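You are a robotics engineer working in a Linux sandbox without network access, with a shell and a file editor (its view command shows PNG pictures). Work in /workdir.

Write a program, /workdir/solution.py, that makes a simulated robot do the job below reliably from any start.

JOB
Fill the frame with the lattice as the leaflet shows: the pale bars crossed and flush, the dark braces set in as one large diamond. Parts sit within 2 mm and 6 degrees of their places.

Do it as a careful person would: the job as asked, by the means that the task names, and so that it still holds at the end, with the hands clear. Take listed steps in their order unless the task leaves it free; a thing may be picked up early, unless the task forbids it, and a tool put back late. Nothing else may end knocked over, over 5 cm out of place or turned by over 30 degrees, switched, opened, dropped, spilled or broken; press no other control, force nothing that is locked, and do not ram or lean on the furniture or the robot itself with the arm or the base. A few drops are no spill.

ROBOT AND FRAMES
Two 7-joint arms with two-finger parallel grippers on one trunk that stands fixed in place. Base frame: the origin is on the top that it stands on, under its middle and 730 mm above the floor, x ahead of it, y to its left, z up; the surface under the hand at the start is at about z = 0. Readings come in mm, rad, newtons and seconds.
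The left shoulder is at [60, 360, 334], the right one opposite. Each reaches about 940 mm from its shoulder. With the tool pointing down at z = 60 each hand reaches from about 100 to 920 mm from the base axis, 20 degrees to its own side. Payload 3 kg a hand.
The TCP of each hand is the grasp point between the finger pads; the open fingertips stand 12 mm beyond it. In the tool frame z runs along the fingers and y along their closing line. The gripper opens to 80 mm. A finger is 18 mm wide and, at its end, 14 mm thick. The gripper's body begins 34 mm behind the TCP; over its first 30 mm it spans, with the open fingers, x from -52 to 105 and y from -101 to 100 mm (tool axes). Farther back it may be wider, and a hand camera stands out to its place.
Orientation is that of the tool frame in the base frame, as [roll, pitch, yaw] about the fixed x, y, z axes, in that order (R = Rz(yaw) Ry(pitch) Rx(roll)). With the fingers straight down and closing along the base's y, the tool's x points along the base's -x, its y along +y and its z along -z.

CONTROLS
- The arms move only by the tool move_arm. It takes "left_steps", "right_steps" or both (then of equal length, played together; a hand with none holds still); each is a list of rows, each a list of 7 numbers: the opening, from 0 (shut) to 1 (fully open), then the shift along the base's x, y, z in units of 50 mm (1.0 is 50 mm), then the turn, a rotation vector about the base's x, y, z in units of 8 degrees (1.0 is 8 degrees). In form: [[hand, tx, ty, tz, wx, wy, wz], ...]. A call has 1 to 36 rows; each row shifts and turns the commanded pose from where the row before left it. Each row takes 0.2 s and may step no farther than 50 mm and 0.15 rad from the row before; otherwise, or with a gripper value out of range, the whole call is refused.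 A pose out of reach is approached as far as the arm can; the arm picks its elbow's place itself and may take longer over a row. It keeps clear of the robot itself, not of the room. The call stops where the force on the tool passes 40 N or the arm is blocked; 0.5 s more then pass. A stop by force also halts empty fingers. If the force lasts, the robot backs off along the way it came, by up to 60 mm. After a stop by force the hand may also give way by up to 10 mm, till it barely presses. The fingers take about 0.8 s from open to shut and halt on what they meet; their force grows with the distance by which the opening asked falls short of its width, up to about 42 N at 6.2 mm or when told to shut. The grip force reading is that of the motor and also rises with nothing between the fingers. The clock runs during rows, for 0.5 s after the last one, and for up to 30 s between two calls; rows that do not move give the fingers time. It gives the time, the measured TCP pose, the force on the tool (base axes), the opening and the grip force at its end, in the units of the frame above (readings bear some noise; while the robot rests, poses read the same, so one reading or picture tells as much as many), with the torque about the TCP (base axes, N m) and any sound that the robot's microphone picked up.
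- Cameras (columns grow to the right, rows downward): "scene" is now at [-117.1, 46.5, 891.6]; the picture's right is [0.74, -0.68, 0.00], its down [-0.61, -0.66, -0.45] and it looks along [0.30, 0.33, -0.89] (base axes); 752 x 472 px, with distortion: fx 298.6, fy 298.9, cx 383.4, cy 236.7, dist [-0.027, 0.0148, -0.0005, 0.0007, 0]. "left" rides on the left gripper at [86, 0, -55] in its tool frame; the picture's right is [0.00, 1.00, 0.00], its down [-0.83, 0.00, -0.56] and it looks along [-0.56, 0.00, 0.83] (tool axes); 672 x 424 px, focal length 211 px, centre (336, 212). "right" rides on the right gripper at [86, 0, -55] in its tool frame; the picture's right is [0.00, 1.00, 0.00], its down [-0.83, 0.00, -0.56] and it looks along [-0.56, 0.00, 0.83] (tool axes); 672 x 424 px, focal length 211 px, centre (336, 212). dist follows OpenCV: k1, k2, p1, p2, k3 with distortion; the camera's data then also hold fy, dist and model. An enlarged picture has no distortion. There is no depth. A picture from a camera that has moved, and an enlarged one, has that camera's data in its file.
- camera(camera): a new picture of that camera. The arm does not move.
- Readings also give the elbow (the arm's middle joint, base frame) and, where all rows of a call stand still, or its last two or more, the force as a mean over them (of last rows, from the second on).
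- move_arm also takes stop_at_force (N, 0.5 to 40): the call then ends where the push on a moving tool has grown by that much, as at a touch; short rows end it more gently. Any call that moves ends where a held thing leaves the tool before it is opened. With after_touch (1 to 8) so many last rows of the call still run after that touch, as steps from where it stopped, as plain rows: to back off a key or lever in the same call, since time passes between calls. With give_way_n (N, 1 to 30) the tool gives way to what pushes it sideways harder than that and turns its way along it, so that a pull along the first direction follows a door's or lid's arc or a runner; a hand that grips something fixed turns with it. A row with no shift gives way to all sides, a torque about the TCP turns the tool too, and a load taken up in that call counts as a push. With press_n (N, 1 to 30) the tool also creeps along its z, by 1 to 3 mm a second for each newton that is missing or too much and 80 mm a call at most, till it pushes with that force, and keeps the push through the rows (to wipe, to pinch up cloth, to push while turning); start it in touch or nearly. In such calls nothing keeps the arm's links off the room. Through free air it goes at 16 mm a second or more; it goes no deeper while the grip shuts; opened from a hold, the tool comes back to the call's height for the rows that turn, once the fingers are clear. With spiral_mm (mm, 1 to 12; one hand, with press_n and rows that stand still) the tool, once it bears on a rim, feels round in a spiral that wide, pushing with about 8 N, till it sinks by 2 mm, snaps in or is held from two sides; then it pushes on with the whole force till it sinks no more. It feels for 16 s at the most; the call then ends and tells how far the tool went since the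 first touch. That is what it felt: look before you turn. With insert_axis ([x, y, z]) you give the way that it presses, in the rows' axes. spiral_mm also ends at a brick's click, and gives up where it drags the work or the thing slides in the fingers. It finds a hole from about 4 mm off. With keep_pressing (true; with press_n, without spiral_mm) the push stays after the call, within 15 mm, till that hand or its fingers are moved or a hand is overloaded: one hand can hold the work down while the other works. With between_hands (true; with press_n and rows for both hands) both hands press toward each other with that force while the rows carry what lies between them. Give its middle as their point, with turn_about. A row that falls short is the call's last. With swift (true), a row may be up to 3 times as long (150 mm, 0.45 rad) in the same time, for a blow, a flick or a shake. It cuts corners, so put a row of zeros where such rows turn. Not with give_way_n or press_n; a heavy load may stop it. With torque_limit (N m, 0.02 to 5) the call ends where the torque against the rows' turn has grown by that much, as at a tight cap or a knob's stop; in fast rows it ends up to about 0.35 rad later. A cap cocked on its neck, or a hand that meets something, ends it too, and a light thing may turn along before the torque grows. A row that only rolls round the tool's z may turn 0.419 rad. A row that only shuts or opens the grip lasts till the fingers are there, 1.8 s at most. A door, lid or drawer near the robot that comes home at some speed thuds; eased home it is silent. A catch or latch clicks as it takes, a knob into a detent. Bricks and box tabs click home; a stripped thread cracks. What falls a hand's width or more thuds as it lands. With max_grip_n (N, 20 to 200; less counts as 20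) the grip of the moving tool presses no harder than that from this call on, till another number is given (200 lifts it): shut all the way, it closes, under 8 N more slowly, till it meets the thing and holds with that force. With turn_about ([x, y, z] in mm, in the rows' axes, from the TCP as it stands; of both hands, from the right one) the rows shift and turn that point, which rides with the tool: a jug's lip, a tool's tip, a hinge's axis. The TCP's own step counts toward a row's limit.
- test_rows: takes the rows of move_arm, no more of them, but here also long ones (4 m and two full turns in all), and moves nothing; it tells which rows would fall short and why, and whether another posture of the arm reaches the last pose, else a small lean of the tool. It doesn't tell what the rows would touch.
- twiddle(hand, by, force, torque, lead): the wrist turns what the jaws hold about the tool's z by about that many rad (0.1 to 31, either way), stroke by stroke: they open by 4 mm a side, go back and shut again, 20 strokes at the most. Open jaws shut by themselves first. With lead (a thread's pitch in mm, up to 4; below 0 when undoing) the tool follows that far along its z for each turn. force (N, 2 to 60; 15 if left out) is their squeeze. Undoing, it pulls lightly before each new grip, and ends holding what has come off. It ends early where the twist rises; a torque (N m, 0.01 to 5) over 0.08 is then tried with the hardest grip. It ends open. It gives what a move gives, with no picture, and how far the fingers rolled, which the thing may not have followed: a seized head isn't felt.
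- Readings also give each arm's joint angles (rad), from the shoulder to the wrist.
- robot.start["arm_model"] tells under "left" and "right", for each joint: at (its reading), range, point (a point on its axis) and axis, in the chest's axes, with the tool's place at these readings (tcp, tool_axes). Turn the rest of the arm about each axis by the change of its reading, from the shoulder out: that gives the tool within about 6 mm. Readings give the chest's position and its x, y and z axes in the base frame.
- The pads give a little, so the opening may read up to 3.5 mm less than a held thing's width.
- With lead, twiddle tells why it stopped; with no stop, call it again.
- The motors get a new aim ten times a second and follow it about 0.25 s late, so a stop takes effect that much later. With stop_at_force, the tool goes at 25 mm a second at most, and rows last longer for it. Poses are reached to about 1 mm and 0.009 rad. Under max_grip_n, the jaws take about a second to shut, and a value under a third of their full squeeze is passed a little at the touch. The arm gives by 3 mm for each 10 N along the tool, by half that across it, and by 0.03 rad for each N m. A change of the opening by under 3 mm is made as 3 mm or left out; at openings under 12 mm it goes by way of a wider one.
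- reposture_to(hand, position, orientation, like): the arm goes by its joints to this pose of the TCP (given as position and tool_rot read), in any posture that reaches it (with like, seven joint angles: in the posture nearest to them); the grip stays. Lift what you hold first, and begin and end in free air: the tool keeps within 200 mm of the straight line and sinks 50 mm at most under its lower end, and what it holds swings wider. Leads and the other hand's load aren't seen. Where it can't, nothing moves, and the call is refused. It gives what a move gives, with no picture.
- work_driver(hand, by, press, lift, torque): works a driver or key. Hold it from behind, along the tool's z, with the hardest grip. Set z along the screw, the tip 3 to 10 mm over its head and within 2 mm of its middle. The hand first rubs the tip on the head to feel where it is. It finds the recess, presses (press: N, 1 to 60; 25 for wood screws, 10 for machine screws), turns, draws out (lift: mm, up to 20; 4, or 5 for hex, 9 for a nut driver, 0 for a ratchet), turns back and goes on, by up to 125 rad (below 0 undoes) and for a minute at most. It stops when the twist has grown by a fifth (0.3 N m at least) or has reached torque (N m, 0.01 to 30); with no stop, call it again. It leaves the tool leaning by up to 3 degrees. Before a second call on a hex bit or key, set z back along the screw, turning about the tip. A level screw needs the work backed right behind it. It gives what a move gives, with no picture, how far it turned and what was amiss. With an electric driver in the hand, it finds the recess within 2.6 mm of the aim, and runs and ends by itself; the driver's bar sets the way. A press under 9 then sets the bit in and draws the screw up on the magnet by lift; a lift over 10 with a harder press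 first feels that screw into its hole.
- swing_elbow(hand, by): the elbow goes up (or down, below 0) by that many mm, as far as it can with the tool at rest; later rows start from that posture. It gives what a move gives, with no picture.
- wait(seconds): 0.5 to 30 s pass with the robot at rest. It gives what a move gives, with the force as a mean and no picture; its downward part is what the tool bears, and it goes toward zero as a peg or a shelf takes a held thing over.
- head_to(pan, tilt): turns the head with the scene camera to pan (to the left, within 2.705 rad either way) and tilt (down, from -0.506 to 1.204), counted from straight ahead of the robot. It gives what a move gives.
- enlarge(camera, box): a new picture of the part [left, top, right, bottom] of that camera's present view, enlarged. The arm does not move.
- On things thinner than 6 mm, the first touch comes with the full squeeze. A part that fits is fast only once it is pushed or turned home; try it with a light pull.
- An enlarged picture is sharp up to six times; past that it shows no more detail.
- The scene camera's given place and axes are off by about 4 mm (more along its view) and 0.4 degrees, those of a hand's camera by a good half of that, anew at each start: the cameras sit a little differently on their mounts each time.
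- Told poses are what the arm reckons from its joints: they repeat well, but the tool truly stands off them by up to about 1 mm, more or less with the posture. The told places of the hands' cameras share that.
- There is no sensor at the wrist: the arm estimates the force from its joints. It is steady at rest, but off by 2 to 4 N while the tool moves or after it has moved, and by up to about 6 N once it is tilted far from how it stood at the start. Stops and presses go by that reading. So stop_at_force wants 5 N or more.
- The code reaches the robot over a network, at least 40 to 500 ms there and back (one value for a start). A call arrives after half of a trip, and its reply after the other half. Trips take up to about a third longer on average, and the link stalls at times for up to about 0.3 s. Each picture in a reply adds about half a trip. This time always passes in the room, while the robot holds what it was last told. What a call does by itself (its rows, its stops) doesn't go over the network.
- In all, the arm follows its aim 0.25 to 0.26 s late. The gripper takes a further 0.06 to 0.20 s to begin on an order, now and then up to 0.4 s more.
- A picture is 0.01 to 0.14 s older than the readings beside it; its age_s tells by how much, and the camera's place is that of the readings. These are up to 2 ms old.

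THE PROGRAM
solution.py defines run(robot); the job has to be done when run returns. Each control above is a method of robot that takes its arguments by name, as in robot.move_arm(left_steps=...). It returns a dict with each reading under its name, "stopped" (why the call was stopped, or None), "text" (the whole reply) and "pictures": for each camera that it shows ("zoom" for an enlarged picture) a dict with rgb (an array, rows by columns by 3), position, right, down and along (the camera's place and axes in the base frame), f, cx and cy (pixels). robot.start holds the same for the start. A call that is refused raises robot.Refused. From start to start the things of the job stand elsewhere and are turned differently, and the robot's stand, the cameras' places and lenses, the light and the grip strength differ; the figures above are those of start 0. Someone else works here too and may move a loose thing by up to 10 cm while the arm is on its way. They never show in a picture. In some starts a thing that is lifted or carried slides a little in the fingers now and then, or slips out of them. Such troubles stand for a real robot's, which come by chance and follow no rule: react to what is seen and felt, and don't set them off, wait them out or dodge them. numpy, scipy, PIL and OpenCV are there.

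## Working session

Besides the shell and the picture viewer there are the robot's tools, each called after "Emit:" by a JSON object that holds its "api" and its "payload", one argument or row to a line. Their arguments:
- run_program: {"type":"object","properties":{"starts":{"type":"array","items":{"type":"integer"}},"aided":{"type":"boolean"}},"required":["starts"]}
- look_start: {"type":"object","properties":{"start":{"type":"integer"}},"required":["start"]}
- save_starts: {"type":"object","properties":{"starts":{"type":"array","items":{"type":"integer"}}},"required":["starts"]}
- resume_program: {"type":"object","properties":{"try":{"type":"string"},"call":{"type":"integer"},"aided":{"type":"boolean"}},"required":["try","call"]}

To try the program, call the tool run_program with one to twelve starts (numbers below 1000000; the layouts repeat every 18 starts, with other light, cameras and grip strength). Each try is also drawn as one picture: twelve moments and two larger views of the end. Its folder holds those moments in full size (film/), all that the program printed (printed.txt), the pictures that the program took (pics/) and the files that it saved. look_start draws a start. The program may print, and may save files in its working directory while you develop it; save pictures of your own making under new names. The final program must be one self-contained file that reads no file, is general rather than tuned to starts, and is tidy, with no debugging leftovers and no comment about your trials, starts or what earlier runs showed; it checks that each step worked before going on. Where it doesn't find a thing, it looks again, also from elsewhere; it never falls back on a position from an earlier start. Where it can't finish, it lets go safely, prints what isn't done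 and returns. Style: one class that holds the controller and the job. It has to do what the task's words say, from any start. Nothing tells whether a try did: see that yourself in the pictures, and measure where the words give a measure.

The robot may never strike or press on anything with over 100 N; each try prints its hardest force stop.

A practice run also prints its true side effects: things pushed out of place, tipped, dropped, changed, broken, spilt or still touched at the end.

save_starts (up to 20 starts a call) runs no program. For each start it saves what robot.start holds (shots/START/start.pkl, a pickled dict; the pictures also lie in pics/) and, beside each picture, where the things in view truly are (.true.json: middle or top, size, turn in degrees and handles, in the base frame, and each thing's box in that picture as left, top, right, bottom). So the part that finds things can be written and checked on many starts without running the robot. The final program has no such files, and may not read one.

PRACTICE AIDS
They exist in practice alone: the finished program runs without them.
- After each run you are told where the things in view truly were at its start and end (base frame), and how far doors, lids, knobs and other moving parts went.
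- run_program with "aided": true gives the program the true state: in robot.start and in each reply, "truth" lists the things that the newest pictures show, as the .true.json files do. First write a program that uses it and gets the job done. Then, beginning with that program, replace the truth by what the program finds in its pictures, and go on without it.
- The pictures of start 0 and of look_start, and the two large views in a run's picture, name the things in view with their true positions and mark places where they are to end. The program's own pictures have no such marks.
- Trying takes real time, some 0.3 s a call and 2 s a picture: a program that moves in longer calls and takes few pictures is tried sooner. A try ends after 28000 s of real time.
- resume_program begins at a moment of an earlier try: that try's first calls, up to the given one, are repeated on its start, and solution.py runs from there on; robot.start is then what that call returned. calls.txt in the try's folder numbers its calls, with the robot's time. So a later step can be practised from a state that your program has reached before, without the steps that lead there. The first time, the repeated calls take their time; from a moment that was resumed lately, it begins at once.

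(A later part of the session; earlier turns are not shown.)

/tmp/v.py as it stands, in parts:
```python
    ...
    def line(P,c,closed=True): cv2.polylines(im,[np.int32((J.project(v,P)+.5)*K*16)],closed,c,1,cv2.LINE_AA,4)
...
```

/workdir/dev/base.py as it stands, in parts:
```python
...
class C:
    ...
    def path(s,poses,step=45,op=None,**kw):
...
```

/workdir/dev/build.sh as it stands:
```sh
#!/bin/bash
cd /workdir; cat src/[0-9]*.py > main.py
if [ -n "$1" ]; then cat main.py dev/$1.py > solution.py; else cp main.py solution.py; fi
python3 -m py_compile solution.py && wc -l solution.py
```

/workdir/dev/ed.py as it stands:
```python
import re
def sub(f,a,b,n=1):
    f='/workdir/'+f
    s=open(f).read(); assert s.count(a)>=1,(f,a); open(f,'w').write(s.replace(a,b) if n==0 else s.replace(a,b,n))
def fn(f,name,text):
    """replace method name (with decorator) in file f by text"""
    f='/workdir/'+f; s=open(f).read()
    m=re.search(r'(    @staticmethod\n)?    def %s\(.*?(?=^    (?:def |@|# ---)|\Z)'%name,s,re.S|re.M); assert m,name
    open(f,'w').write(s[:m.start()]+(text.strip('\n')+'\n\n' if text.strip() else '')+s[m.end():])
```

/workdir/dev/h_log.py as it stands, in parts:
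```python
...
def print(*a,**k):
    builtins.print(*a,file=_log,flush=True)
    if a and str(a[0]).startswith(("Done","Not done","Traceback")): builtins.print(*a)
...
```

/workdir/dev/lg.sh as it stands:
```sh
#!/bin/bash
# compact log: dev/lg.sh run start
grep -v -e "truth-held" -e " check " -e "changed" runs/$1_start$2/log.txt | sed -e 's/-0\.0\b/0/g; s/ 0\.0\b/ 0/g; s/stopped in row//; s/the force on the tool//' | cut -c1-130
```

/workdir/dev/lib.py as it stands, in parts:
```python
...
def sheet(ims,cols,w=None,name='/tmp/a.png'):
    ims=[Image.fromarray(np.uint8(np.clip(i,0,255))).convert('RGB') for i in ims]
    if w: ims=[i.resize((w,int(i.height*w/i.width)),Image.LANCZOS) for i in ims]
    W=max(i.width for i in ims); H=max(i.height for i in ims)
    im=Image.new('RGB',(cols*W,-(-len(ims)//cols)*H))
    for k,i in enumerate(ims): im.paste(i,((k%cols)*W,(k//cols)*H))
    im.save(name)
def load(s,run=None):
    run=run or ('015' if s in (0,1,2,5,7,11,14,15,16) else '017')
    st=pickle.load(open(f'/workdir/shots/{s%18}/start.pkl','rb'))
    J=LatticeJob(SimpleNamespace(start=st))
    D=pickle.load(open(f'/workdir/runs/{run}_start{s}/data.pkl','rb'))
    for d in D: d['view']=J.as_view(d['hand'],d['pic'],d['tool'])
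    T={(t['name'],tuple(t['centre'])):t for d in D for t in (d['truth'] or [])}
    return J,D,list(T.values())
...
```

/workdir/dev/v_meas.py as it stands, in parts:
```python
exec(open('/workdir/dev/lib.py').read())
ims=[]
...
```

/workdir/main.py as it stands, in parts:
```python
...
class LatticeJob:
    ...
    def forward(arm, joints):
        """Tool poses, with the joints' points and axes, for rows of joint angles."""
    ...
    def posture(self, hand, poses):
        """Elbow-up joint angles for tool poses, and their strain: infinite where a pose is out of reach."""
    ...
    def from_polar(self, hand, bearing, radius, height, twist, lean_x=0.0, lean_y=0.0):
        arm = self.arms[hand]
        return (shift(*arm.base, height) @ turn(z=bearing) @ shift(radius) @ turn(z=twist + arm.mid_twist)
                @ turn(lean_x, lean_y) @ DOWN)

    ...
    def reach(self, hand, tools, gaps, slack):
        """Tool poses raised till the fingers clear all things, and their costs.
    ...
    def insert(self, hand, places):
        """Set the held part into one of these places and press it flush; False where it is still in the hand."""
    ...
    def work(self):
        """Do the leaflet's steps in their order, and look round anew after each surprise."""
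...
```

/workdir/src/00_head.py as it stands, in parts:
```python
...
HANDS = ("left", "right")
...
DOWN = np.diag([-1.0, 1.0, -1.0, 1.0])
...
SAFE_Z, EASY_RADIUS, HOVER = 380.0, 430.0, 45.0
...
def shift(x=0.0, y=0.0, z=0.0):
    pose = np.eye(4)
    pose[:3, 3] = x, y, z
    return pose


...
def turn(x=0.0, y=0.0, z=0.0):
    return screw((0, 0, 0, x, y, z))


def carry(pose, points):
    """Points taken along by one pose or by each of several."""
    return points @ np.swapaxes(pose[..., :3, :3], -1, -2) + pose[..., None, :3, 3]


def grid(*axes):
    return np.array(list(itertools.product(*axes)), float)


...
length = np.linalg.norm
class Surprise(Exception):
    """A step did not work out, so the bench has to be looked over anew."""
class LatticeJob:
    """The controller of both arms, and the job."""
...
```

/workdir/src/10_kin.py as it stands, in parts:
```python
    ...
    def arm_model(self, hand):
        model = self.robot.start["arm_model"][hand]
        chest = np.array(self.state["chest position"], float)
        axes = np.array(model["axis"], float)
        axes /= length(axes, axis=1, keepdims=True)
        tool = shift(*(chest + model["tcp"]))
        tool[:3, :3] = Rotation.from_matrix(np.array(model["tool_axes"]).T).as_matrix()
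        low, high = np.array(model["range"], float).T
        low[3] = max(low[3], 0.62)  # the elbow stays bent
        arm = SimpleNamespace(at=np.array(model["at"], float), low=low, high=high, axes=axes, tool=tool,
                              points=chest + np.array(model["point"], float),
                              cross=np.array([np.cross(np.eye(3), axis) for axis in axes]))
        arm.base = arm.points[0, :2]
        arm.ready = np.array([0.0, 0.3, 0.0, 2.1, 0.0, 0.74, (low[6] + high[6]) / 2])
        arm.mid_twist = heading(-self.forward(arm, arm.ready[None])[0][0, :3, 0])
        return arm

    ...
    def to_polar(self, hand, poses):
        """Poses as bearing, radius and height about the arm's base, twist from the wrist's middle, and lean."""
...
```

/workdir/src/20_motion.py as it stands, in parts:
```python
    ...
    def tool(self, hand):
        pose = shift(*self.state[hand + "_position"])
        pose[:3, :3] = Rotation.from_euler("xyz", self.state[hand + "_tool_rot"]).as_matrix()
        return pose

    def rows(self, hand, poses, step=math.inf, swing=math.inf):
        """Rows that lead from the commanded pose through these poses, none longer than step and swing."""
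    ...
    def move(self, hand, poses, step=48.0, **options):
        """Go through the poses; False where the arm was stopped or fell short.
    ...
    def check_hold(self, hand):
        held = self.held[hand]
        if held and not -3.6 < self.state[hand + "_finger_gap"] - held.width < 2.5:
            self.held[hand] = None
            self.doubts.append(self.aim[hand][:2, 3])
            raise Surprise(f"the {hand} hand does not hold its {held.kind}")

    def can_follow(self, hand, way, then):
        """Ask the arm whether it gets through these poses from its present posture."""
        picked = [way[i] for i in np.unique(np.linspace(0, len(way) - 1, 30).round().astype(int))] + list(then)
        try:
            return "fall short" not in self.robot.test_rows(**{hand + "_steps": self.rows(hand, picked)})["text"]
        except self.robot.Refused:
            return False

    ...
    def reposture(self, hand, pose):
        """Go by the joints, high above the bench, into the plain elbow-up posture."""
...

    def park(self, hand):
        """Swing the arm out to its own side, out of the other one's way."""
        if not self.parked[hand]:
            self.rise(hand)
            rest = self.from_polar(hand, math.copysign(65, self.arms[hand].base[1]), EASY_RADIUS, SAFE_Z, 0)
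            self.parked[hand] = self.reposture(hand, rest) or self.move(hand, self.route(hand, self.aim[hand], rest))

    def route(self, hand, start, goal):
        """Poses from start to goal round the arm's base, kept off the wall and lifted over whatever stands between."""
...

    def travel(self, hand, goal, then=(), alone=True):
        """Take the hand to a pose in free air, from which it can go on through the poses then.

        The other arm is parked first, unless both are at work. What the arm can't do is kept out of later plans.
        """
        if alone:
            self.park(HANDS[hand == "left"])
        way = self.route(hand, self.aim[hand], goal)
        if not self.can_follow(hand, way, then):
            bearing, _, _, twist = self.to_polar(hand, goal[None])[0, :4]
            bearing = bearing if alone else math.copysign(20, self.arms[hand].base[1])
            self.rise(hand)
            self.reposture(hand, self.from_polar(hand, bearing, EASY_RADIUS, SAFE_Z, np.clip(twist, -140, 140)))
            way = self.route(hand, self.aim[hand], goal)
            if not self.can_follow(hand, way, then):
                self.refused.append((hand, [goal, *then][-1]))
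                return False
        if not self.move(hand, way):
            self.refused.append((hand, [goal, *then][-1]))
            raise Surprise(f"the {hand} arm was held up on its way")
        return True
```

View /tmp/a.png

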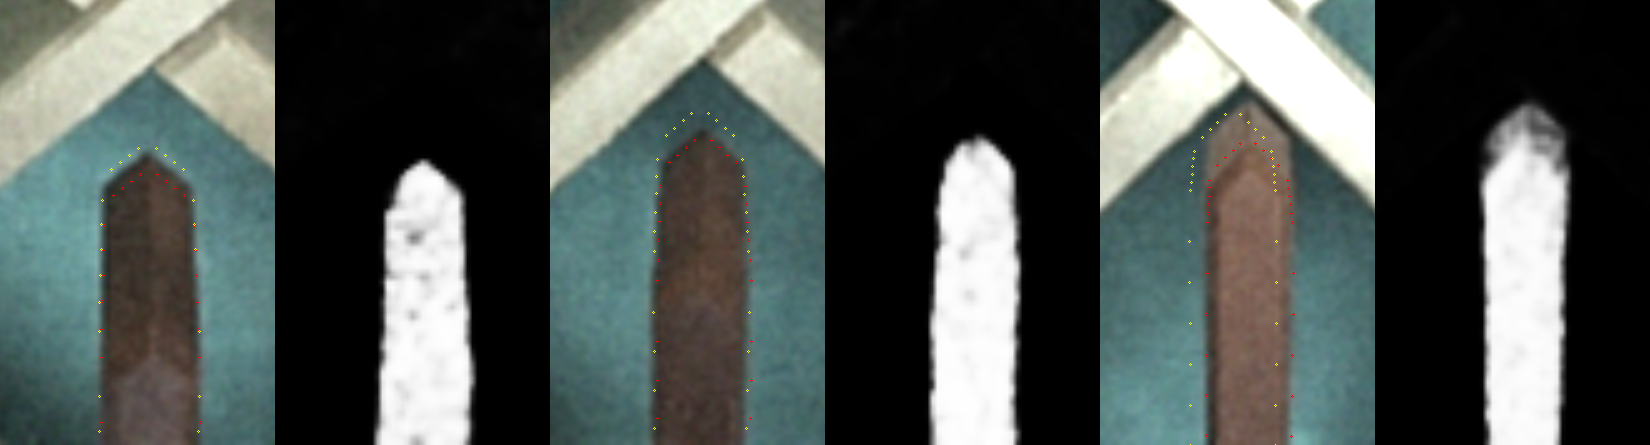

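```bash
cd /workdir; for s in 4 6; do echo == $s; dev/lg.sh 019 $s | grep -v -e " measure" -e " level" -e "look b" | awk '!($3=="press" && $4>-1.5 && $4<0.3) && !($3=="insert" && $4<0.9)' | cut -c1-100 | head -70; done
```

```text
== 4
  97 #16 survey (6 8) [342.1 -100.7 0 0 0 0.1]
  97 #16 plan (right bar [186.9 97.2 17.0 -6.5 2.3 138.1] 10 1.25)
 152 #18 plan (right bar [292.0 169.1 19.0 0 0 89.6] 10 1.65)
 186 #20 plan (left bar [333.9 169.4 19.0 0 0 89.8] 485 1.70)
 224 #22 press -1.72 11.60
 228 #22 press -1.85 15.90
 230 #22 plan (left bar [460.0 170.0 19.0 127.6 127.0 0] 125 1.29)
 267 #24 plan (left bar [417.9 169.9 19.0 127.5 127.0 0] 125 1.44)
 304 #26 plan (left bar [375.8 169.4 19.0 127.6 127.0 0] 125 1.77)
 328 #28 insert 1.21 [0.3 -0.4 -1.2 0 0 0.2] (-0.10 1.70 3.90)
 340 #28 plan (right brace [462.3 -480.5 19.0 0 0 23.9] 0 0.97)
 377 #30 plan (right brace [496.9 -432.3 19.0 0 0 14.1] 0 0.99)
 405 #32 plan (right brace [423.6 -248.7 19.0 0 0 91.4] 0 1.06)
 422 #34 insert 1.74 [-1.0 0 -1.7 0.2 0.1 0.2] (-2.90 3.60 2.90)
 430 #34 plan (right brace [332.6 -266.1 19.0 0 0 112.3] 280 1.73)
 453 #36 insert 2.06 [-0.4 -0.5 -2.2 -0.1 0.1 0.3] (0.10 0.10 2.40)
 459 #37 insert 3.32 [-0.9 -0.6 -3.5 -0.1 0 0] (0.20 0.30 9.20)
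 465 #38 insert 2.68 [-0.4 -0.5 -2.8 0 0.4 0.1] (-1.00 -0.50 7.60)
 476 #38 set_down right [217.0 24.1 19.0]
 476 #38 plan (right brace [217.0 24.1 19.0 0 0 -90.0] 280 1.04)
 499 #40 plan (right brace [296.9 -347.8 19.0 0 0 117.1] 224 2.29)
 506 #40 REFUSED right [295.9 -345.9 78.4 148.7 -91.0 13.0]
 506 #40 plan (right brace [190.4 -50.4 8.0 0 0 95.3] 224 2.41)
 533 #42 plan (right brace [296.9 -347.8 19.0 0 0 117.1] 504 2.46)
 561 #44 plan (left brace [198.6 -361.3 19.0 0 0 137.5] 112 2.83)
 574 #44 REFUSED left [200.1 -362.7 78.4 -163.8 63.7 14.3]
 574 #44 plan (right brace [491.4 -300.9 19.0 0 0 113.5] 81 22.49)
 603 #45 set_down right [467.4 -325.5 19.0]
 603 #45 plan (right brace [467.4 -325.5 19.0 0 0 -150.0] 280 1.43)
 631 #47 plan (left brace [198.6 -361.3 19.0 0 0 137.5] 285 24.18)
 643 #47 REFUSED left [214.1 -375.5 78.4 -61.9 -159.0 -5.4]
 643 #47 plan (left brace [198.6 -361.3 19.0 0 0 137.5] 361 24.39)
 648 #47 REFUSED left [201.1 -358.5 79.2 156.5 68.8 -24.8]
 648 #47 plan (left brace [198.6 -361.3 19.0 0 0 137.5] 529 24.73)
 654 #47 REFUSED left [201.1 -358.5 79.2 65.7 -149.4 10.4]
 654 #47 plan (left brace [198.6 -361.3 19.0 0 0 137.5] 114 25.20)
 662 #47 REFUSED left [200.5 -361.9 78.4 -175.7 27.1 15.4]
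 662 #47 plan (left brace [198.6 -361.3 19.0 0 0 137.5] 810 27.29)
Looking again: the left hand does not hold its brace.
 716 #55 REFUSED left [184.7 -338.6 120.0 117.0 -117.0 19.6]
 719 #55 REFUSED left [229.7 -338.6 120.0 117.0 -117.0 19.6]
 733 #57 survey (0 1) [342.1 -100.7 0 0 0 0.1]
 733 #57 plan (left brace [200.5 -361.5 19.0 0 0 137.1] 810 27.29)
Looking again: the left hand does not hold its brace.
 818 #65 REFUSED left [183.7 -338.4 120.0 117.0 -117.0 19.6]
 820 #65 REFUSED left [228.7 -338.4 120.0 117.0 -117.0 19.6]
 835 #67 survey (0 3) [342.1 -100.7 0 0 0 0.1]
 864 #67 plan (left brace [199.5 -361.5 19.0 0 0 136.9] 810 27.29)
Looking again: the left hand does not hold its brace.
 915 #75 REFUSED left [183.9 -338.4 120.0 117.0 -117.0 19.6]
 917 #75 REFUSED left [228.9 -338.4 120.0 117.0 -117.0 19.6]
 931 #77 survey (0 1) [342.1 -100.7 0 0 0 0.1]
 931 #77 plan (left brace [201.0 -361.8 19.0 0 0 137.0] 810 27.29)
Looking again: the left hand does not hold its brace.
1018 #85 REFUSED left [183.8 -338.5 120.0 117.0 -117.0 19.6]
1020 #85 REFUSED left [228.8 -338.5 120.0 117.0 -117.0 19.6]
1034 #87 survey (0 2) [342.1 -100.7 0 0 0 0.1]
1054 #87 plan None
1061 #87 REFUSED left [194.5 -384.5 76.9 173.9 18.5 -14.6]
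Looking again: no brace is within reach.
1087 #94 survey (0 1) [342.1 -100.7 0 0 0 0.1]
1087 #94 plan None
Looking again: no brace is within reach.
1117 #101 survey (0 1) [342.1 -100.7 0 0 0 0.1]
1117 #101 plan None
1125 #101 REFUSED left [189.0 -387.8 74.1 -171.0 23.5 16.8]
Looking again: no brace is within reach.
1152 #108 survey (0 1) [342.1 -100.7 0 0 0 0.1]
1152 #108 plan (left brace [185.8 -370.7 10.2 25.7 85.4 101.4] 798 75.32)
1165 #108 REFUSED left [179.6 -361.8 67.3 -175.9 2.4 24.8]
== 6
  98 #16 survey (6 8) [342.6 -99.7 0 0 0 -0.3]
  98 #16 plan (left bar [506.4 211.0 19.0 0 0 79.8] 125 1.36)
 143 #18 plan (right bar [212.7 192.2 19.0 0 0 113.6] 10 1.53)
 188 #20 plan (right bar [292.5 169.7 19.0 0 0 90.0] 10 1.65)
 216 #22    stop right  5 (right hand):  passed  [-0.2 -0.4 5.5] (3.10 2.20 1.50)
 222 #22 plan (left bar [460.4 168.8 19.0 -127.2 -127.3 0] 125 1.29)
 254 #24 insert 1.41 [0.1 -0.7 -1.4 0.2 0.1 -0.2] (0.00 0.90 2.50)
 267 #24 plan (left bar [418.3 169.2 19.0 -127.3 -127.3 0] 125 1.44)
 304 #26 plan (left bar [376.3 169.4 19.0 -127.3 -127.3 0] 125 1.76)
 340 #28 plan (right brace [469.4 -314.9 19.0 0 0 58.5] 0 0.98)
 375 #30 plan (right brace [496.3 -191.4 19.0 0 0 153.9] 56 1.03)
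 395 #32 insert 1.34 [-0.7 0 -1.3 0.1 0.1 -0.2] (-1.10 4.10 3.40)
 401 #32 press -1.56 11.10
 404 #32 plan (right brace [402.5 -254.5 19.0 0 0 7.6] 224 1.06)
 431 #34 plan (right brace [362.4 -500.5 16.0 13.6 -13.9 79.6] 56 1.10)
 463 #36 plan (left brace [274.7 -232.3 19.0 0 0 169.2] 280 2.03)
 500 #38 plan (left brace [260.2 -284.5 19.0 0 0 2.9] 56 2.38)
 529 #40 plan (left brace [202.0 -311.8 19.0 0 0 57.9] 56 2.50)
 533 #40 REFUSED left [202.0 -311.8 77.0 -157.5 -87.2 0]
 533 #40 plan (left brace [202.0 -311.8 19.0 0 0 57.9] 392 3.12)
 558 #42 plan (left brace [190.0 -219.6 8.0 0 0 104.7] 56 3.34)
Done.
```

```bash
cd /workdir; grep -n -B4 -m2 "does not hold" runs/019_start4/log.txt | cut -c1-150; for s in 3 2; do echo == $s; dev/lg.sh 019 $s | grep -v -e " measure" -e " level" -e "look b" | awk '!($3=="press" && $4>-1.5 && $4<0.3) && !($3=="insert" && $4<0.9) && !($3=="plan" && $NF+0<6 && $4!="None")' | cut -c1-100 | head -48; done
```

```text
125- 654 #47 plan (left brace [198.6 -361.3 19.0 -0.0 0.0 137.5] 114 25.20)
126- 662 #47 REFUSED left [200.5 -361.9 78.4 -175.7 27.1 15.4]
127- 662 #47 plan (left brace [198.6 -361.3 19.0 -0.0 0.0 137.5] 810 27.29)
128- 671 #48 look brace [-1.7 -3.4 -0.0 0.0 -0.0 -1.2] 0.83
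129:Looking again: the left hand does not hold its brace.
--
144- 733 #57 check brace True (0.77 0.00 0.91)
145- 733 #57 survey (0 1) [342.1 -100.7 0.0 0.0 0.0 0.1]
146- 733 #57 plan (left brace [200.5 -361.5 19.0 0.0 -0.0 137.1] 810 27.29)
147- 752 #58 look brace [0.6 -1.8 -0.0 0.0 -0.0 0.2] 0.93
148:Looking again: the left hand does not hold its brace.
== 3
 108 #16 survey (6 8) [343.5 -0.3 0 0 0 -0.2]
 195 #20    stop right  5 (right hand):  passed  [0.1 0.2 6.1] (0.80 1.10 -0.70)
 211 #20 REFUSED right [218.6 277.4 73.4 -124.0 120.2 10.8]
 281 #24 insert 3.30 [0.6 -0.1 -3.3 0 -0.2 -0.1] (0.10 0.10 -1.70)
 299 #25 press -1.54 11.80
 368 #29 insert 5.95 [1.0 0.1 -5.9 0 -0.4 0] (0.60 0.20 0.00)
 445 #34 insert 0.98 [-0.2 0.4 -1.0 -0.1 -0.2 -0.2] (1.20 2.40 1.20)
 493 #36 press -1.65 13.10
 573 #40 REFUSED left [262.3 -358.3 77.0 -161.6 -79.4 0]
 602 #42 plan (left brace [499.4 38.9 19.0 0 0 70.8] 81 22.76)
 627 #43 set_down left [468.9 124.3 19.0]
 654 #45 plan (left brace [187.0 -320.6 9.7 74.7 23.6 49.4] 626 48.32)
 660 #45 REFUSED left [194.3 -306.8 70.4 148.9 61.7 -9.2]
 660 #45 plan (left brace [187.0 -320.6 9.7 74.7 23.6 49.4] 633 52.43)
 663 #45 REFUSED left [196.3 -301.2 71.0 126.1 87.0 -8.2]
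 663 #45 plan (left brace [187.0 -320.6 9.7 74.7 23.6 49.4] 861 72.57)
 667 #45 REFUSED left [180.5 -327.3 66.6 164.0 29.9 -24.1]
 667 #45 plan (left brace [187.0 -320.6 9.7 74.7 23.6 49.4] 863 75.05)
 670 #45 REFUSED left [181.0 -329.6 66.8 175.5 3.9 -25.5]
 670 #45 plan None
 675 #45 REFUSED left [193.8 -308.2 74.3 171.1 25.8 0.5]
 679 #45 REFUSED left [193.8 -308.2 74.3 171.1 25.8 0.5]
 684 #45 REFUSED left [189.8 -314.0 73.9 -174.7 17.0 17.4]
 689 #45 REFUSED left [193.6 -304.6 74.9 168.7 24.3 -17.3]
Looking again: no brace is within reach.
 728 #52 survey (0 1) [343.5 -0.3 0 0 0 -0.2]
 728 #52 plan None
 743 #52 REFUSED left [190.1 -314.6 74.1 -173.6 16.9 17.9]
 748 #52 REFUSED left [193.9 -305.3 75.3 169.8 24.5 -17.6]
Looking again: no brace is within reach.
 781 #59 survey (0 1) [343.5 -0.3 0 0 0 -0.2]
 781 #59 plan None
 796 #59 REFUSED left [193.6 -308.1 74.7 170.4 24.7 2.5]
Looking again: no brace is within reach.
 837 #66 survey (0 1) [343.5 -0.3 0 0 0 -0.2]
 837 #66 plan None
 852 #66 REFUSED left [194.7 -308.6 75.0 171.7 26.1 -0.8]
Looking again: no brace is within reach.
 886 #73 survey (0 1) [343.5 -0.3 0 0 0 -0.2]
 886 #73 plan None
Looking again: no brace is within reach.
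 921 #80 survey (0 1) [343.5 -0.3 0 0 0 -0.2]
 921 #80 plan None
Looking again: no brace is within reach.
 959 #87 survey (0 1) [343.5 -0.3 0 0 0 -0.2]
 959 #87 plan None
Looking again: no brace is within reach.
 996 #94 survey (0 1) [343.5 -0.3 0 0 0 -0.2]
== 2
 108 #16 survey (6 8) [342.9 0.8 0 0 0 0.1]
 164 #18 plan (right bar [300.6 127.6 19.0 0 0 0.9] 105 23.73)
 186 #19 set_down right [167.8 75.6 8.0]
 220 #21 plan None
 227 #21 REFUSED right [181.8 270.7 62.0 160.6 -81.2 0]
 232 #21 REFUSED right [181.8 270.7 62.0 176.2 -36.9 0]
 236 #21 REFUSED right [181.5 307.7 64.2 -170.6 35.7 27.0]
 241 #21 REFUSED right [181.3 275.5 64.2 -124.4 111.3 19.7]
Looking again: no bar is within reach.
 278 #28 survey (4 8) [342.9 0.8 0 0 0 0.1]
 278 #28 plan None
 298 #28 REFUSED right [181.1 271.1 64.2 176.5 10.0 -28.0]
 306 #28 REFUSED right [181.1 271.1 64.2 9.1 -161.8 1.4]
 313 #28 REFUSED right [181.5 273.6 64.2 -170.6 35.6 27.0]
 318 #28 REFUSED right [179.1 275.1 64.2 -152.0 76.7 24.1]
Looking again: no bar is within reach.
 352 #35 survey (4 8) [342.9 0.8 0 0 0 0.1]
 352 #35 plan None
 371 #35 REFUSED right [176.8 306.7 64.9 -144.6 73.0 38.8]
 378 #35 REFUSED right [184.0 272.3 64.9 -30.7 -147.2 -8.2]
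 388 #35 REFUSED right [181.5 272.9 64.9 -103.5 -115.8 -27.7]
 395 #35 REFUSED right [181.7 271.1 62.0 160.7 -81.1 0]
Looking again: no bar is within reach.
 434 #42 survey (4 8) [342.9 0.8 0 0 0 0.1]
 434 #42 plan None
 453 #42 REFUSED right [181.8 271.1 62.0 -176.2 36.7 0]
 458 #42 REFUSED right [183.1 271.2 63.4 178.5 10.1 -15.6]
 466 #42 REFUSED right [183.1 271.2 63.4 9.6 -169.7 0.8]
 471 #42 REFUSED right [181.3 275.9 64.2 -124.5 111.2 19.7]
Looking again: no bar is within reach.
 511 #49 survey (4 8) [342.9 0.8 0 0 0 0.1]
 511 #49 plan None
 572 #54 REFUSED right [128.9 231.0 120.0 117.0 -117.0 19.6]
 600 #56 REFUSED right [128.9 331.0 120.0 117.0 -117.0 19.6]
 604 #56 REFUSED right [192.3 267.6 120.0 0 -161.0 0]
 624 #58 survey (4 8) [342.9 0.8 0 0 0 0.1]
 624 #58 plan (right bar [163.7 303.5 2.5 -67.6 -71.9 71.9] 1180 48.92)
 646 #58 REFUSED right [165.4 275.4 60.4 -109.6 -116.6 -24.3]
 646 #58 plan (right bar [163.7 303.5 2.5 -67.6 -71.9 71.9] 1255 50.61)
 676 #59 hand_over right right
Looking again: the right hand does not hold its bar.
 710 #64 REFUSED right [165.5 163.2 120.0 117.0 -117.0 19.6]
 736 #68 survey (4 8) [342.9 0.8 0 0 0 0.1]
 736 #68 plan (left bar [298.4 146.4 26.8 -55.3 -86.9 98.9] 1170 46.40)
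 777 #69 hand_over left right
 796 #69 set_down right [167.8 75.6 8.0]
1151 #89 REFUSED left [228.3 -367.9 77.0 -178.8 -21.1 0]
1158 #89 REFUSED left [231.9 -367.0 79.2 19.0 -161.0 3.0]
```

```bash
cd /workdir; cat > dev/h_reach.py <<'E'
import collections, re
def run(robot):
    J=LatticeJob(robot)
    for h in HANDS: J.park(h)
    texts=collections.Counter()
    def ok(hand,pose):
        way=J.route(hand,J.aim[hand],shift(z=45)@pose)+[pose]
        picked=[way[i] for i in np.unique(np.linspace(0,len(way)-1,30).round().astype(int))]
        t=robot.test_rows(**{hand+"_steps":J.rows(hand,picked)})["text"]
        if "fall short" in t: texts[re.sub(r'[-\d.]+','N',t)[:330]]+=1
        return "fall short" not in t
    J.gap['left']=J.gap['right']=20
    out=open('out.txt','w')
    for bearing,radius,z in ((-65,430,380),(-100,430,380),(-135,430,380),(-160,430,380),(-65,650,380),(-40,600,450)):
        pose=J.from_polar('right',bearing,radius,z,0)
        q=J.posture('right',pose)[0][0]
        if bearing<-70:
            # never really swing behind the bench line without a look
            pass
        if not J.reposture('right',pose): print('park failed',bearing); continue
        print('park',bearing,radius,z,np.round(J.state['right_joint angles'],2),J.state['right_elbow'])
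        J.move('left',J.route('left',J.aim['left'],shift(330,-100,200)@turn(z=-45)@DOWN))
        for y in (-260,-310,-360,-420):
            row=[]
            for x in (160,185,210,240,270):
                s=''
                for yaw in (0,-45,-90,-135):
                    p=shift(x,y,25)@turn(z=yaw)@DOWN
                    s+=('.' if J.posture('left',p)[1][0]==np.inf else 'o' if ok('left',p) else 'X')
                row.append(s)
            print('  y',y,*row)
        J.park('left')
    for t,n in texts.most_common(6): print(n,t)
E
dev/build.sh h_reach; python3 - <<'E'
import pickle,numpy as np
np.set_printoptions(suppress=True,precision=2)
s=pickle.load(open('/workdir/shots/4/start.pkl','rb'))
for h in ('left','right'):
    m=s['arm_model'][h]; print(h,np.array(m['range']).T, np.array(m['point']).T)
E
```

```text
1436 solution.py
left [[-2.86 -1.73 -2.86  0.1  -2.86 -0.58 -3.65]
 [ 2.86  1.73  2.86  3.04  2.86  3.12  2.08]] [[ 60.   60.   83.9 157.6 481.3 481.3 560.2]
 [360.  360.  350.4 314.  153.7 153.7 114.4]
 [  0.    0.  315.  308.3 154.1 154.1  47.1]]
right [[-2.86 -1.73 -2.86  0.1  -2.86 -0.58 -3.65]
 [ 2.86  1.73  2.86  3.04  2.86  3.12  2.08]] [[  60.    60.   -88.6  -16.2  364.1  364.1  451.6]
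 [-360.  -360.  -346.9 -353.7 -388.6 -388.6 -396.7]
 [   0.     0.   278.6  317.6  225.4  225.4  118.4]]
```

View /workdir/runs/019_start4/film/11_1223s.png

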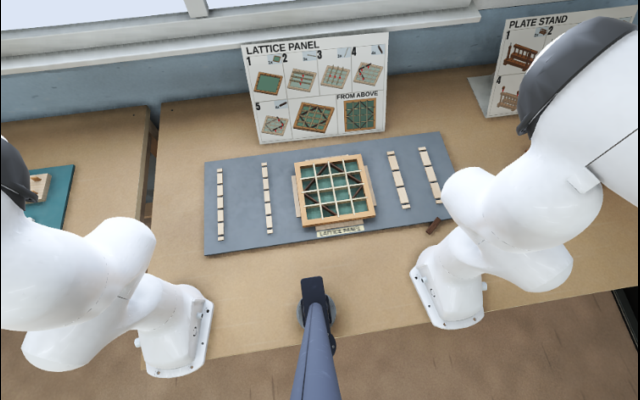

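```bash
cd /workdir; python3 - <<'E'
s=open('dev/h_reach.py').read()
a=s.index("    for bearing,radius,z in"); b=s.index("        print('park',")
s=s[:a]+'''    arm=J.arms['right']
    for q in ([-1.13,-0.2,0,2.2,0,1.1,-0.78],[-0.5,-0.7,0,1.7,0,1.4,-0.78],[0,-0.8,0,1.6,0,1.4,-0.78],[0.4,-0.8,0,1.6,0,1.4,-0.78],[-1.13,-0.2,0,2.2,0,1.1,-0.78],[-2.0,-0.2,0,2.2,0,1.1,-0.78],[-2.4,-0.2,0,2.2,0,1.1,-0.78],[-2.8,-0.2,0,2.2,0,1.1,-0.78]):
        pose=J.forward(arm,np.array([q]))[0][0]
        try: J.state.update(robot.reposture_to(hand='right',position=pose[:3,3].tolist(),like=q,orientation=Rotation.from_matrix(pose[:3,:3]).as_euler('xyz').tolist()))
        except robot.Refused as e: print('refused',q,e); continue
        bearing,radius,z=pose[:3,3].round()
        if q[0] in (-1.13,-2.0) and texts: continue
'''+s[b:]
open('dev/h_reach.py','w').write(s)
E
dev/build.sh h_reach
```

```text
1436 solution.py
```

Emit:
{"api": "run_program", "payload": {
  "starts": [4],
  "aided": true
}}

```text
start 4: the program ran to its end; ended at 144 s after 462 calls; force stops 0; side effects: none; picture: runs/020_start4/film.png
truly, at the start (base frame, mm): notched bar middle [188.0, 99.0, 17.0], turned 138.0 degrees; notched bar middle [292.0, 170.0, 19.0], turned -90.0 degrees; notched bar middle [334.0, 170.0, 19.0], turned -90.0 degrees; notched bar middle [376.0, 170.0, 19.0], turned -90.0 degrees; notched bar middle [418.0, 170.0, 19.0], turned -90.0 degrees; notched bar middle [460.0, 170.0, 19.0], turned -90.0 degrees; pointed brace middle [191.0, -49.0, 8.0], turned -86.0 degrees; pointed brace middle [493.0, -301.0, 19.0], turned -67.0 degrees; pointed brace middle [334.0, -265.0, 19.0], turned 112.0 degrees; pointed brace middle [425.0, -248.0, 19.0], turned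 -88.0 degrees; pointed brace middle [464.0, -481.0, 19.0], turned 24.0 degrees; pointed brace middle [201.0, -361.0, 19.0], turned 137.0 degrees; pointed brace middle [499.0, -433.0, 19.0], turned -166.0 degrees; pointed brace middle [299.0, -348.0, 19.0], turned 117.0 degrees; lattice panel leaflet middle [644.0, -103.0, 133.0], turned -92.0 degrees; lattice frame middle [343.0, -100.0, 20.0], turned -90.0 degrees
truly, at the end (base frame, mm): notched bar middle [188.0, 99.0, 17.0], turned 138.0 degrees; notched bar middle [292.0, 170.0, 19.0], turned -90.0 degrees; notched bar middle [334.0, 170.0, 19.0], turned -90.0 degrees; notched bar middle [376.0, 170.0, 19.0], turned -90.0 degrees; notched bar middle [418.0, 170.0, 19.0], turned -90.0 degrees; notched bar middle [460.0, 170.0, 19.0], turned -90.0 degrees; pointed brace middle [191.0, -49.0, 8.0], turned -86.0 degrees; pointed brace middle [493.0, -301.0, 19.0], turned -67.0 degrees; pointed brace middle [334.0, -265.0, 19.0], turned 112.0 degrees; pointed brace middle [425.0, -248.0, 19.0], turned -88.0 degrees; pointed brace middle [464.0, -481.0, 19.0], turned 24.0 degrees; pointed brace middle [201.0, -361.0, 19.0], turned 137.0 degrees; pointed brace middle [499.0, -433.0, 19.0], turned -166.0 degrees; pointed brace middle [299.0, -348.0, 19.0], turned 117.0 degrees
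park 272.0 -810.0 372.0 [-1.1  -0.2  -0.03  2.2  -0.01  1.1  -0.77] [66.0, -376.9, 660.0]
  y -260 XXXX XXXX XXXX oooo oooo
  y -310 XXXX XXXX XXXX XXXo oooo
  y -360 XXXX XXXX XXXX XXXX XXXX
  y -420 XXXX XXXX XXXX .... ....
park 361.0 -524.0 813.0 [-0.48 -0.7  -0.01  1.7  -0.02  1.4  -0.77] [-64.9, -297.1, 629.0]
  y -260 XXXX XXXX XXXo oooo oooo
  y -310 XXXX XXXX XXXo XXXo oooo
  y -360 XXXX XXXX XXXX XXXX Xooo
  y -420 XXXX XXXX XXXX .... ....
park 328.0 -360.0 890.0 [ 0.01 -0.8  -0.    1.6  -0.01  1.4  -0.77] [-109.0, -361.9, 613.9]
  y -260 XXXX XXXo XXXo oooo oooo
  y -310 XXXX XXXX XXXo XXXo oooo
  y -360 XXXX XXXX XXXX XoXo Xooo
  y -420 XXXX XXXX XXXX .... ....
park 307.0 -256.0 890.0 [ 0.4  -0.8   0.    1.6   0.    1.4  -0.78] [-96.0, -426.1, 612.8]
  y -260 XXXX XXXo XXXo oooo oooo
  y -310 XXXX XXXX XXXo XXXo oooo
  y -360 XXXX XXXX XXXX XoXo oooo
  y -420 XXXX XXXX XXXX .... ....
park -307.0 -697.0 372.0 [-2.31 -0.2  -0.08  2.2  -0.02  1.1  -0.77] [43.1, -369.1, 660.0]
  y -260 XXXX XXXo XXXo oooo oooo
  y -310 XXXX XXXX XXXo XXXo oooo
  y -360 XXXX XXXX XXXX XoXo oooo
  y -420 XXXX XXXX XXXX .... ....
park -409.0 -527.0 372.0 [-2.71 -0.2  -0.08  2.2  -0.02  1.1  -0.76] [40.9, -361.2, 660.0]
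  y -260 XXXX XXXo XXXo oooo oooo
  y -310 XXXX XXXX XXXo XXXo oooo
  y -360 XXXX XXXX XXXX XoXo Xooo
  y -420 XXXX XXXX XXXX .... ....
58 left hand would fall short: row N, N, N, N (row N: the arm would meet the robot's body; short by N mm and N rad; no clear posture reaches the last pose from here)
54 left hand would fall short: row N (row N: the arm would meet the robot's body; short by N mm and N rad; no clear posture reaches the last pose from here; it does with the tool turned by [N, N, N] rad about the base axes)
47 left hand would fall short: row N, N, N (row N: the arm would meet the robot's body; short by N mm and N rad; no clear posture reaches the last pose from here)
23 left hand would fall short: row N, N (row N: the arm would meet the robot's body; short by N mm and N rad; no clear posture reaches the last pose from here)
23 left hand would fall short: row N, N (row N: the arm would meet the robot's body; short by N mm and N rad; no clear posture reaches the last pose from here; it does with the tool turned by [N, N, N] rad about the base axes)
20 left hand would fall short: row N, N, N, N, N (row N: the arm would meet the robot's body; short by N mm and N rad; no clear posture reaches the last pose from here)
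```

```bash
cd /workdir
python3 - <<'E'
import sys; sys.path.insert(0,'/workdir/dev')
from ed import *
sub('src/10_kin.py','''        arm.mid_twist''','''        arm.rest = np.array([0.0, -0.8, 0.0, 1.6, 0.0, 1.4, arm.ready[6]])
        arm.mid_twist''')
fn('src/20_motion.py','reposture','''
    def reposture(self, hand, joints):
        """Go by the joints into this posture, high above the bench."""
        pose = self.forward(self.arms[hand], joints[None])[0][0]
        try:
            self.state.update(self.robot.reposture_to(
                hand=hand, position=pose[:3, 3].tolist(), like=joints.tolist(),
                orientation=Rotation.from_matrix(pose[:3, :3]).as_euler("xyz").tolist()))
        except self.robot.Refused:
            return False
        arrived = length(self.tool(hand)[:3, 3] - pose[:3, 3]) < 8
        self.aim[hand], self.readings[hand] = (pose, 1) if arrived else (self.tool(hand), 0)
        self.parked[hand] = False
        self.check_hold(hand)
        return arrived
''')
fn('src/20_motion.py','rise','''
    def easy_pose(self, hand, pose, bearing=None):
        """The upright pose in the direction of this one, at an easy radius and at the height where nothing stands."""
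        polar = self.to_polar(hand, pose[None])[0]
        return self.from_polar(hand, bearing or polar[0], EASY_RADIUS, SAFE_Z, np.clip(polar[3], -140, 140))

    def rise(self, hand):
        if self.aim[hand][2, 3] < SAFE_Z + 200:
            self.move(hand, self.route(hand, self.aim[hand], self.easy_pose(hand, self.aim[hand])))
''')
fn('src/20_motion.py','park','''
    def park(self, hand):
        """Raise the arm tall over its own base, where it leaves the other one the most room."""
        if not self.parked[hand]:
            self.rise(hand)
            self.parked[hand] = self.reposture(hand, self.arms[hand].rest)
''')
fn('src/20_motion.py','can_follow','''
    def objection(self, hand, way, then):
        """What the arm has against going through these poses from its present posture; empty if nothing."""
        picked = [way[i] for i in np.unique(np.linspace(0, len(way) - 1, 30).round().astype(int))] + list(then)
        try:
            text = self.robot.test_rows(**{hand + "_steps": self.rows(hand, picked)})["text"]
        except self.robot.Refused as refusal:
            return str(refusal)
        return text if "fall short" in text else ""
''')
fn('src/20_motion.py','travel','''
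    def travel(self, hand, goal, then=(), alone=True):
        """Take the hand to a pose in free air, from which it can go on through the poses then.

        The other arm is parked first, unless both are at work. What the arm can't do is kept out of later plans.
        """
        if alone:
            self.park(HANDS[hand == "left"])
        way, objection = [], "parked"
        if not self.parked[hand]:
            way = self.route(hand, self.aim[hand], goal)
            objection = self.objection(hand, way, then)
        if objection and "no clear posture" not in objection:
            self.rise(hand)
            easy = self.easy_pose(hand, goal, None if alone else math.copysign(20, self.arms[hand].base[1]))
            self.reposture(hand, self.posture(hand, easy)[0][0])
            way = self.route(hand, self.aim[hand], goal)
            objection = self.objection(hand, way, then)
        if objection or not self.move(hand, way):
            self.refused.append((hand, [goal, *then][-1]))
            if not objection:
                raise Surprise(f"the {hand} arm was held up on its way")
        return not objection
''')
E
cat > dev/h_reach.py <<'E'
import pickle
def run(robot):
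    J=LatticeJob(robot)
    for h in HANDS: J.park(h)
    print(J.parked)
    rng=np.random.default_rng(int(robot.start['right_position'][0]*10)%1000); out=[]
    J.gap['left']=J.gap['right']=20
    for hand in HANDS:
        for base in HANDS:
            by=J.arms[base].base[1]
            start=shift(400,by*(0.6 if hand!=base else 1),200)@turn(z=math.degrees(math.atan2(by*.6-J.arms[hand].base[1],340))*(hand!=base))@DOWN
            print(hand,base,J.travel(hand,start)); n=0
            while n<130:
                a=rng.uniform(-70,70) if hand==base else -np.sign(by)*rng.uniform(-10,75); r=rng.uniform(110,300 if hand==base else 240)
                p=shift(60,by,rng.uniform(15,35))@turn(z=a)@shift(r)@turn(z=rng.uniform(-180,180))@turn(y=rng.choice([0,-18,18,-25,25,-35,35,-45,45]))@DOWN
                q,strain=J.posture(hand,p)
                if strain[0]==np.inf or J.to_polar(hand,p[None])[0,3]**2>150**2: continue
                n+=1
                out.append((hand,base,p,q[0],J.objection(hand,J.route(hand,J.aim[hand],shift(z=45)@p),[p])))
    pickle.dump(out,open('reach.pkl','wb'))
E
dev/build.sh h_reach
```

```text
1429 solution.py
```

Emit:
{"api": "run_program", "payload": {
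  "starts": [4],
  "aided": true
}}

```text
start 4: the program ran to its end; ended at 93 s after 536 calls; force stops 0; side effects: none; picture: runs/021_start4/film.png
truly, at the start (base frame, mm): notched bar middle [188.0, 99.0, 17.0], turned 138.0 degrees; notched bar middle [292.0, 170.0, 19.0], turned -90.0 degrees; notched bar middle [334.0, 170.0, 19.0], turned -90.0 degrees; notched bar middle [376.0, 170.0, 19.0], turned -90.0 degrees; notched bar middle [418.0, 170.0, 19.0], turned -90.0 degrees; notched bar middle [460.0, 170.0, 19.0], turned -90.0 degrees; pointed brace middle [191.0, -49.0, 8.0], turned -86.0 degrees; pointed brace middle [493.0, -301.0, 19.0], turned -67.0 degrees; pointed brace middle [334.0, -265.0, 19.0], turned 112.0 degrees; pointed brace middle [425.0, -248.0, 19.0], turned -88.0 degrees; pointed brace middle [464.0, -481.0, 19.0], turned 24.0 degrees; pointed brace middle [201.0, -361.0, 19.0], turned 137.0 degrees; pointed brace middle [499.0, -433.0, 19.0], turned -166.0 degrees; pointed brace middle [299.0, -348.0, 19.0], turned 117.0 degrees; lattice panel leaflet middle [644.0, -103.0, 133.0], turned -92.0 degrees; lattice frame middle [343.0, -100.0, 20.0], turned -90.0 degrees
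truly, at the end (base frame, mm): notched bar middle [188.0, 99.0, 17.0], turned 138.0 degrees; notched bar middle [292.0, 170.0, 19.0], turned -90.0 degrees; notched bar middle [334.0, 170.0, 19.0], turned -90.0 degrees; notched bar middle [376.0, 170.0, 19.0], turned -90.0 degrees; notched bar middle [418.0, 170.0, 19.0], turned -90.0 degrees; notched bar middle [460.0, 170.0, 19.0], turned -90.0 degrees; pointed brace middle [191.0, -49.0, 8.0], turned -86.0 degrees; pointed brace middle [493.0, -301.0, 19.0], turned -67.0 degrees; pointed brace middle [334.0, -265.0, 19.0], turned 112.0 degrees; pointed brace middle [425.0, -248.0, 19.0], turned -88.0 degrees; pointed brace middle [464.0, -481.0, 19.0], turned 24.0 degrees; pointed brace middle [201.0, -361.0, 19.0], turned 137.0 degrees; pointed brace middle [499.0, -433.0, 19.0], turned -166.0 degrees; pointed brace middle [299.0, -348.0, 19.0], turned 117.0 degrees; lattice frame middle [343.0, -100.0, 20.0], turned -90.0 degrees; lattice panel parts board middle [355.0, -100.0, 8.0], turned -90.0 degrees
{'left': np.True_, 'right': np.True_}
left left True
left right True
right left True
right right True
```

```bash
cd /workdir; cat > dev/t_reach.py <<'E'
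exec(open('/workdir/dev/lib.py').read())
J=LatticeJob(SimpleNamespace(start=pickle.load(open('/workdir/shots/4/start.pkl','rb'))))
D=pickle.load(open('/workdir/runs/021_start4/reach.pkl','rb'))
import collections
print(collections.Counter((h==b,re.sub(r'\[.*','',re.sub(r'[-\d.]+','N',re.sub(r'.*\(row','',t)))[:150]) for h,b,p,q,t in D).most_common(12))
import matplotlib; matplotlib.use('Agg'); import matplotlib.pyplot as plt
fig,ax=plt.subplots(2,2,figsize=(14,12))
for h,b,p,q,t in D:
    base=J.arms[b].base; tool,pts,axes=J.forward(J.arms[h],q[None])
    hand=carry(p,J.body_points[J.body_points[:,2]>-105]); dh=length(hand[:,:2]-base,axis=1).min()
    fl=length(carry(p,np.array([[0,0,-110],[0,0,-260.]]))[:,:2]-base,axis=1).min()
    w=length(pts[0,4,:2]-base)
    c='g' if not t else 'r' if 'no clear' in t else 'b'
    k=int(h==b)
    ax[k,0].plot(dh,fl,c+'.'); ax[k,1].plot(dh,w,c+'.')
for a in ax.ravel(): a.grid()
plt.tight_layout(); plt.savefig('/tmp/a.png',dpi=70)
E
python3 dev/t_reach.py
```

```text
[((True, ''), 212), ((False, ''), 105), ((False, " N: the arm would meet the robot's body; short by N mm and N rad; no clear posture reaches the last pose from here; it does with the tool turned by "), 50), ((False, " N: the arm would meet the robot's body; short by N mm and N rad; no clear posture reaches the last pose from here)"), 48), ((True, ' N: joint N at its end (N is at the shoulder); short by N mm and N rad; another posture of the arm reaches the last pose)'), 36), ((False, ' N: the arm would meet the other arm; short by N mm and N rad; no clear posture reaches the last pose from here; it does with the tool turned by '), 29), ((False, ' N: the arm would meet the other arm; short by N mm and N rad; no clear posture reaches the last pose from here)'), 26), ((True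, " N: the arm would meet the robot's body; short by N mm and N rad; another posture of the arm reaches the last pose)"), 8), ((True, " N: the arm would meet the robot's body; short by N mm and N rad; no clear posture reaches the last pose from here; it does with the tool turned by "), 3), ((True, ' N: joint N at its end (N is at the shoulder); short by N mm and N rad; no clear posture reaches the last pose from here; it does with the tool turned'), 1), ((False, " N: the arm would meet the robot's body; short by N mm and N rad; another posture of the arm reaches the last pose)"), 1), ((False, ' N: the arm would meet the other arm; short by N mm and N rad; another posture of the arm reaches the last pose)'), 1)]Traceback (most recent call last):
  File "/workdir/dev/t_reach.py", line 6, in <module>
    import matplotlib; matplotlib.use('Agg'); import matplotlib.pyplot as plt
    ^^^^^^^^^^^^^^^^^
ModuleNotFoundError: No module named 'matplotlib'
```

```bash
cd /workdir; cat > dev/t_reach.py <<'E'
exec(open('/workdir/dev/lib.py').read())
J=LatticeJob(SimpleNamespace(start=pickle.load(open('/workdir/shots/4/start.pkl','rb'))))
D=pickle.load(open('/workdir/runs/021_start4/reach.pkl','rb'))
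im=np.full((900,1200,3),255,np.uint8)
for k in range(2):
  for j in range(2):
    for g in range(0,300,50):
        cv2.line(im,(j*600+g*2,k*450),(j*600+g*2,k*450+450),(200,200,200)); cv2.line(im,(j*600,k*450+449-int(g*1.3)),(j*600+600,k*450+449-int(g*1.3)),(200,200,200))
for h,b,p,q,t in D:
    base=J.arms[b].base; tool,pts,axes=J.forward(J.arms[h],q[None])
    hand=carry(p,J.body_points[J.body_points[:,2]>-105]); dh=length(hand[:,:2]-base,axis=1).min()
    fl=length(carry(p,np.array([[0,0,-110],[0,0,-260.]]))[:,:2]-base,axis=1).min()
    w=length(pts[0,4,:2]-base)
    c=(0,160,0) if not t else (255,0,0) if 'no clear' in t and 'body' in t else (255,0,255) if 'no clear' in t else (0,0,255)
    k=int(h==b)
    for j,y in enumerate((fl,w)): cv2.circle(im,(j*600+int(dh*2),k*450+449-int(y*1.3)),3,c,-1)
sheet([im],1)
E
python3 dev/t_reach.py
```

```text
(no output)
```

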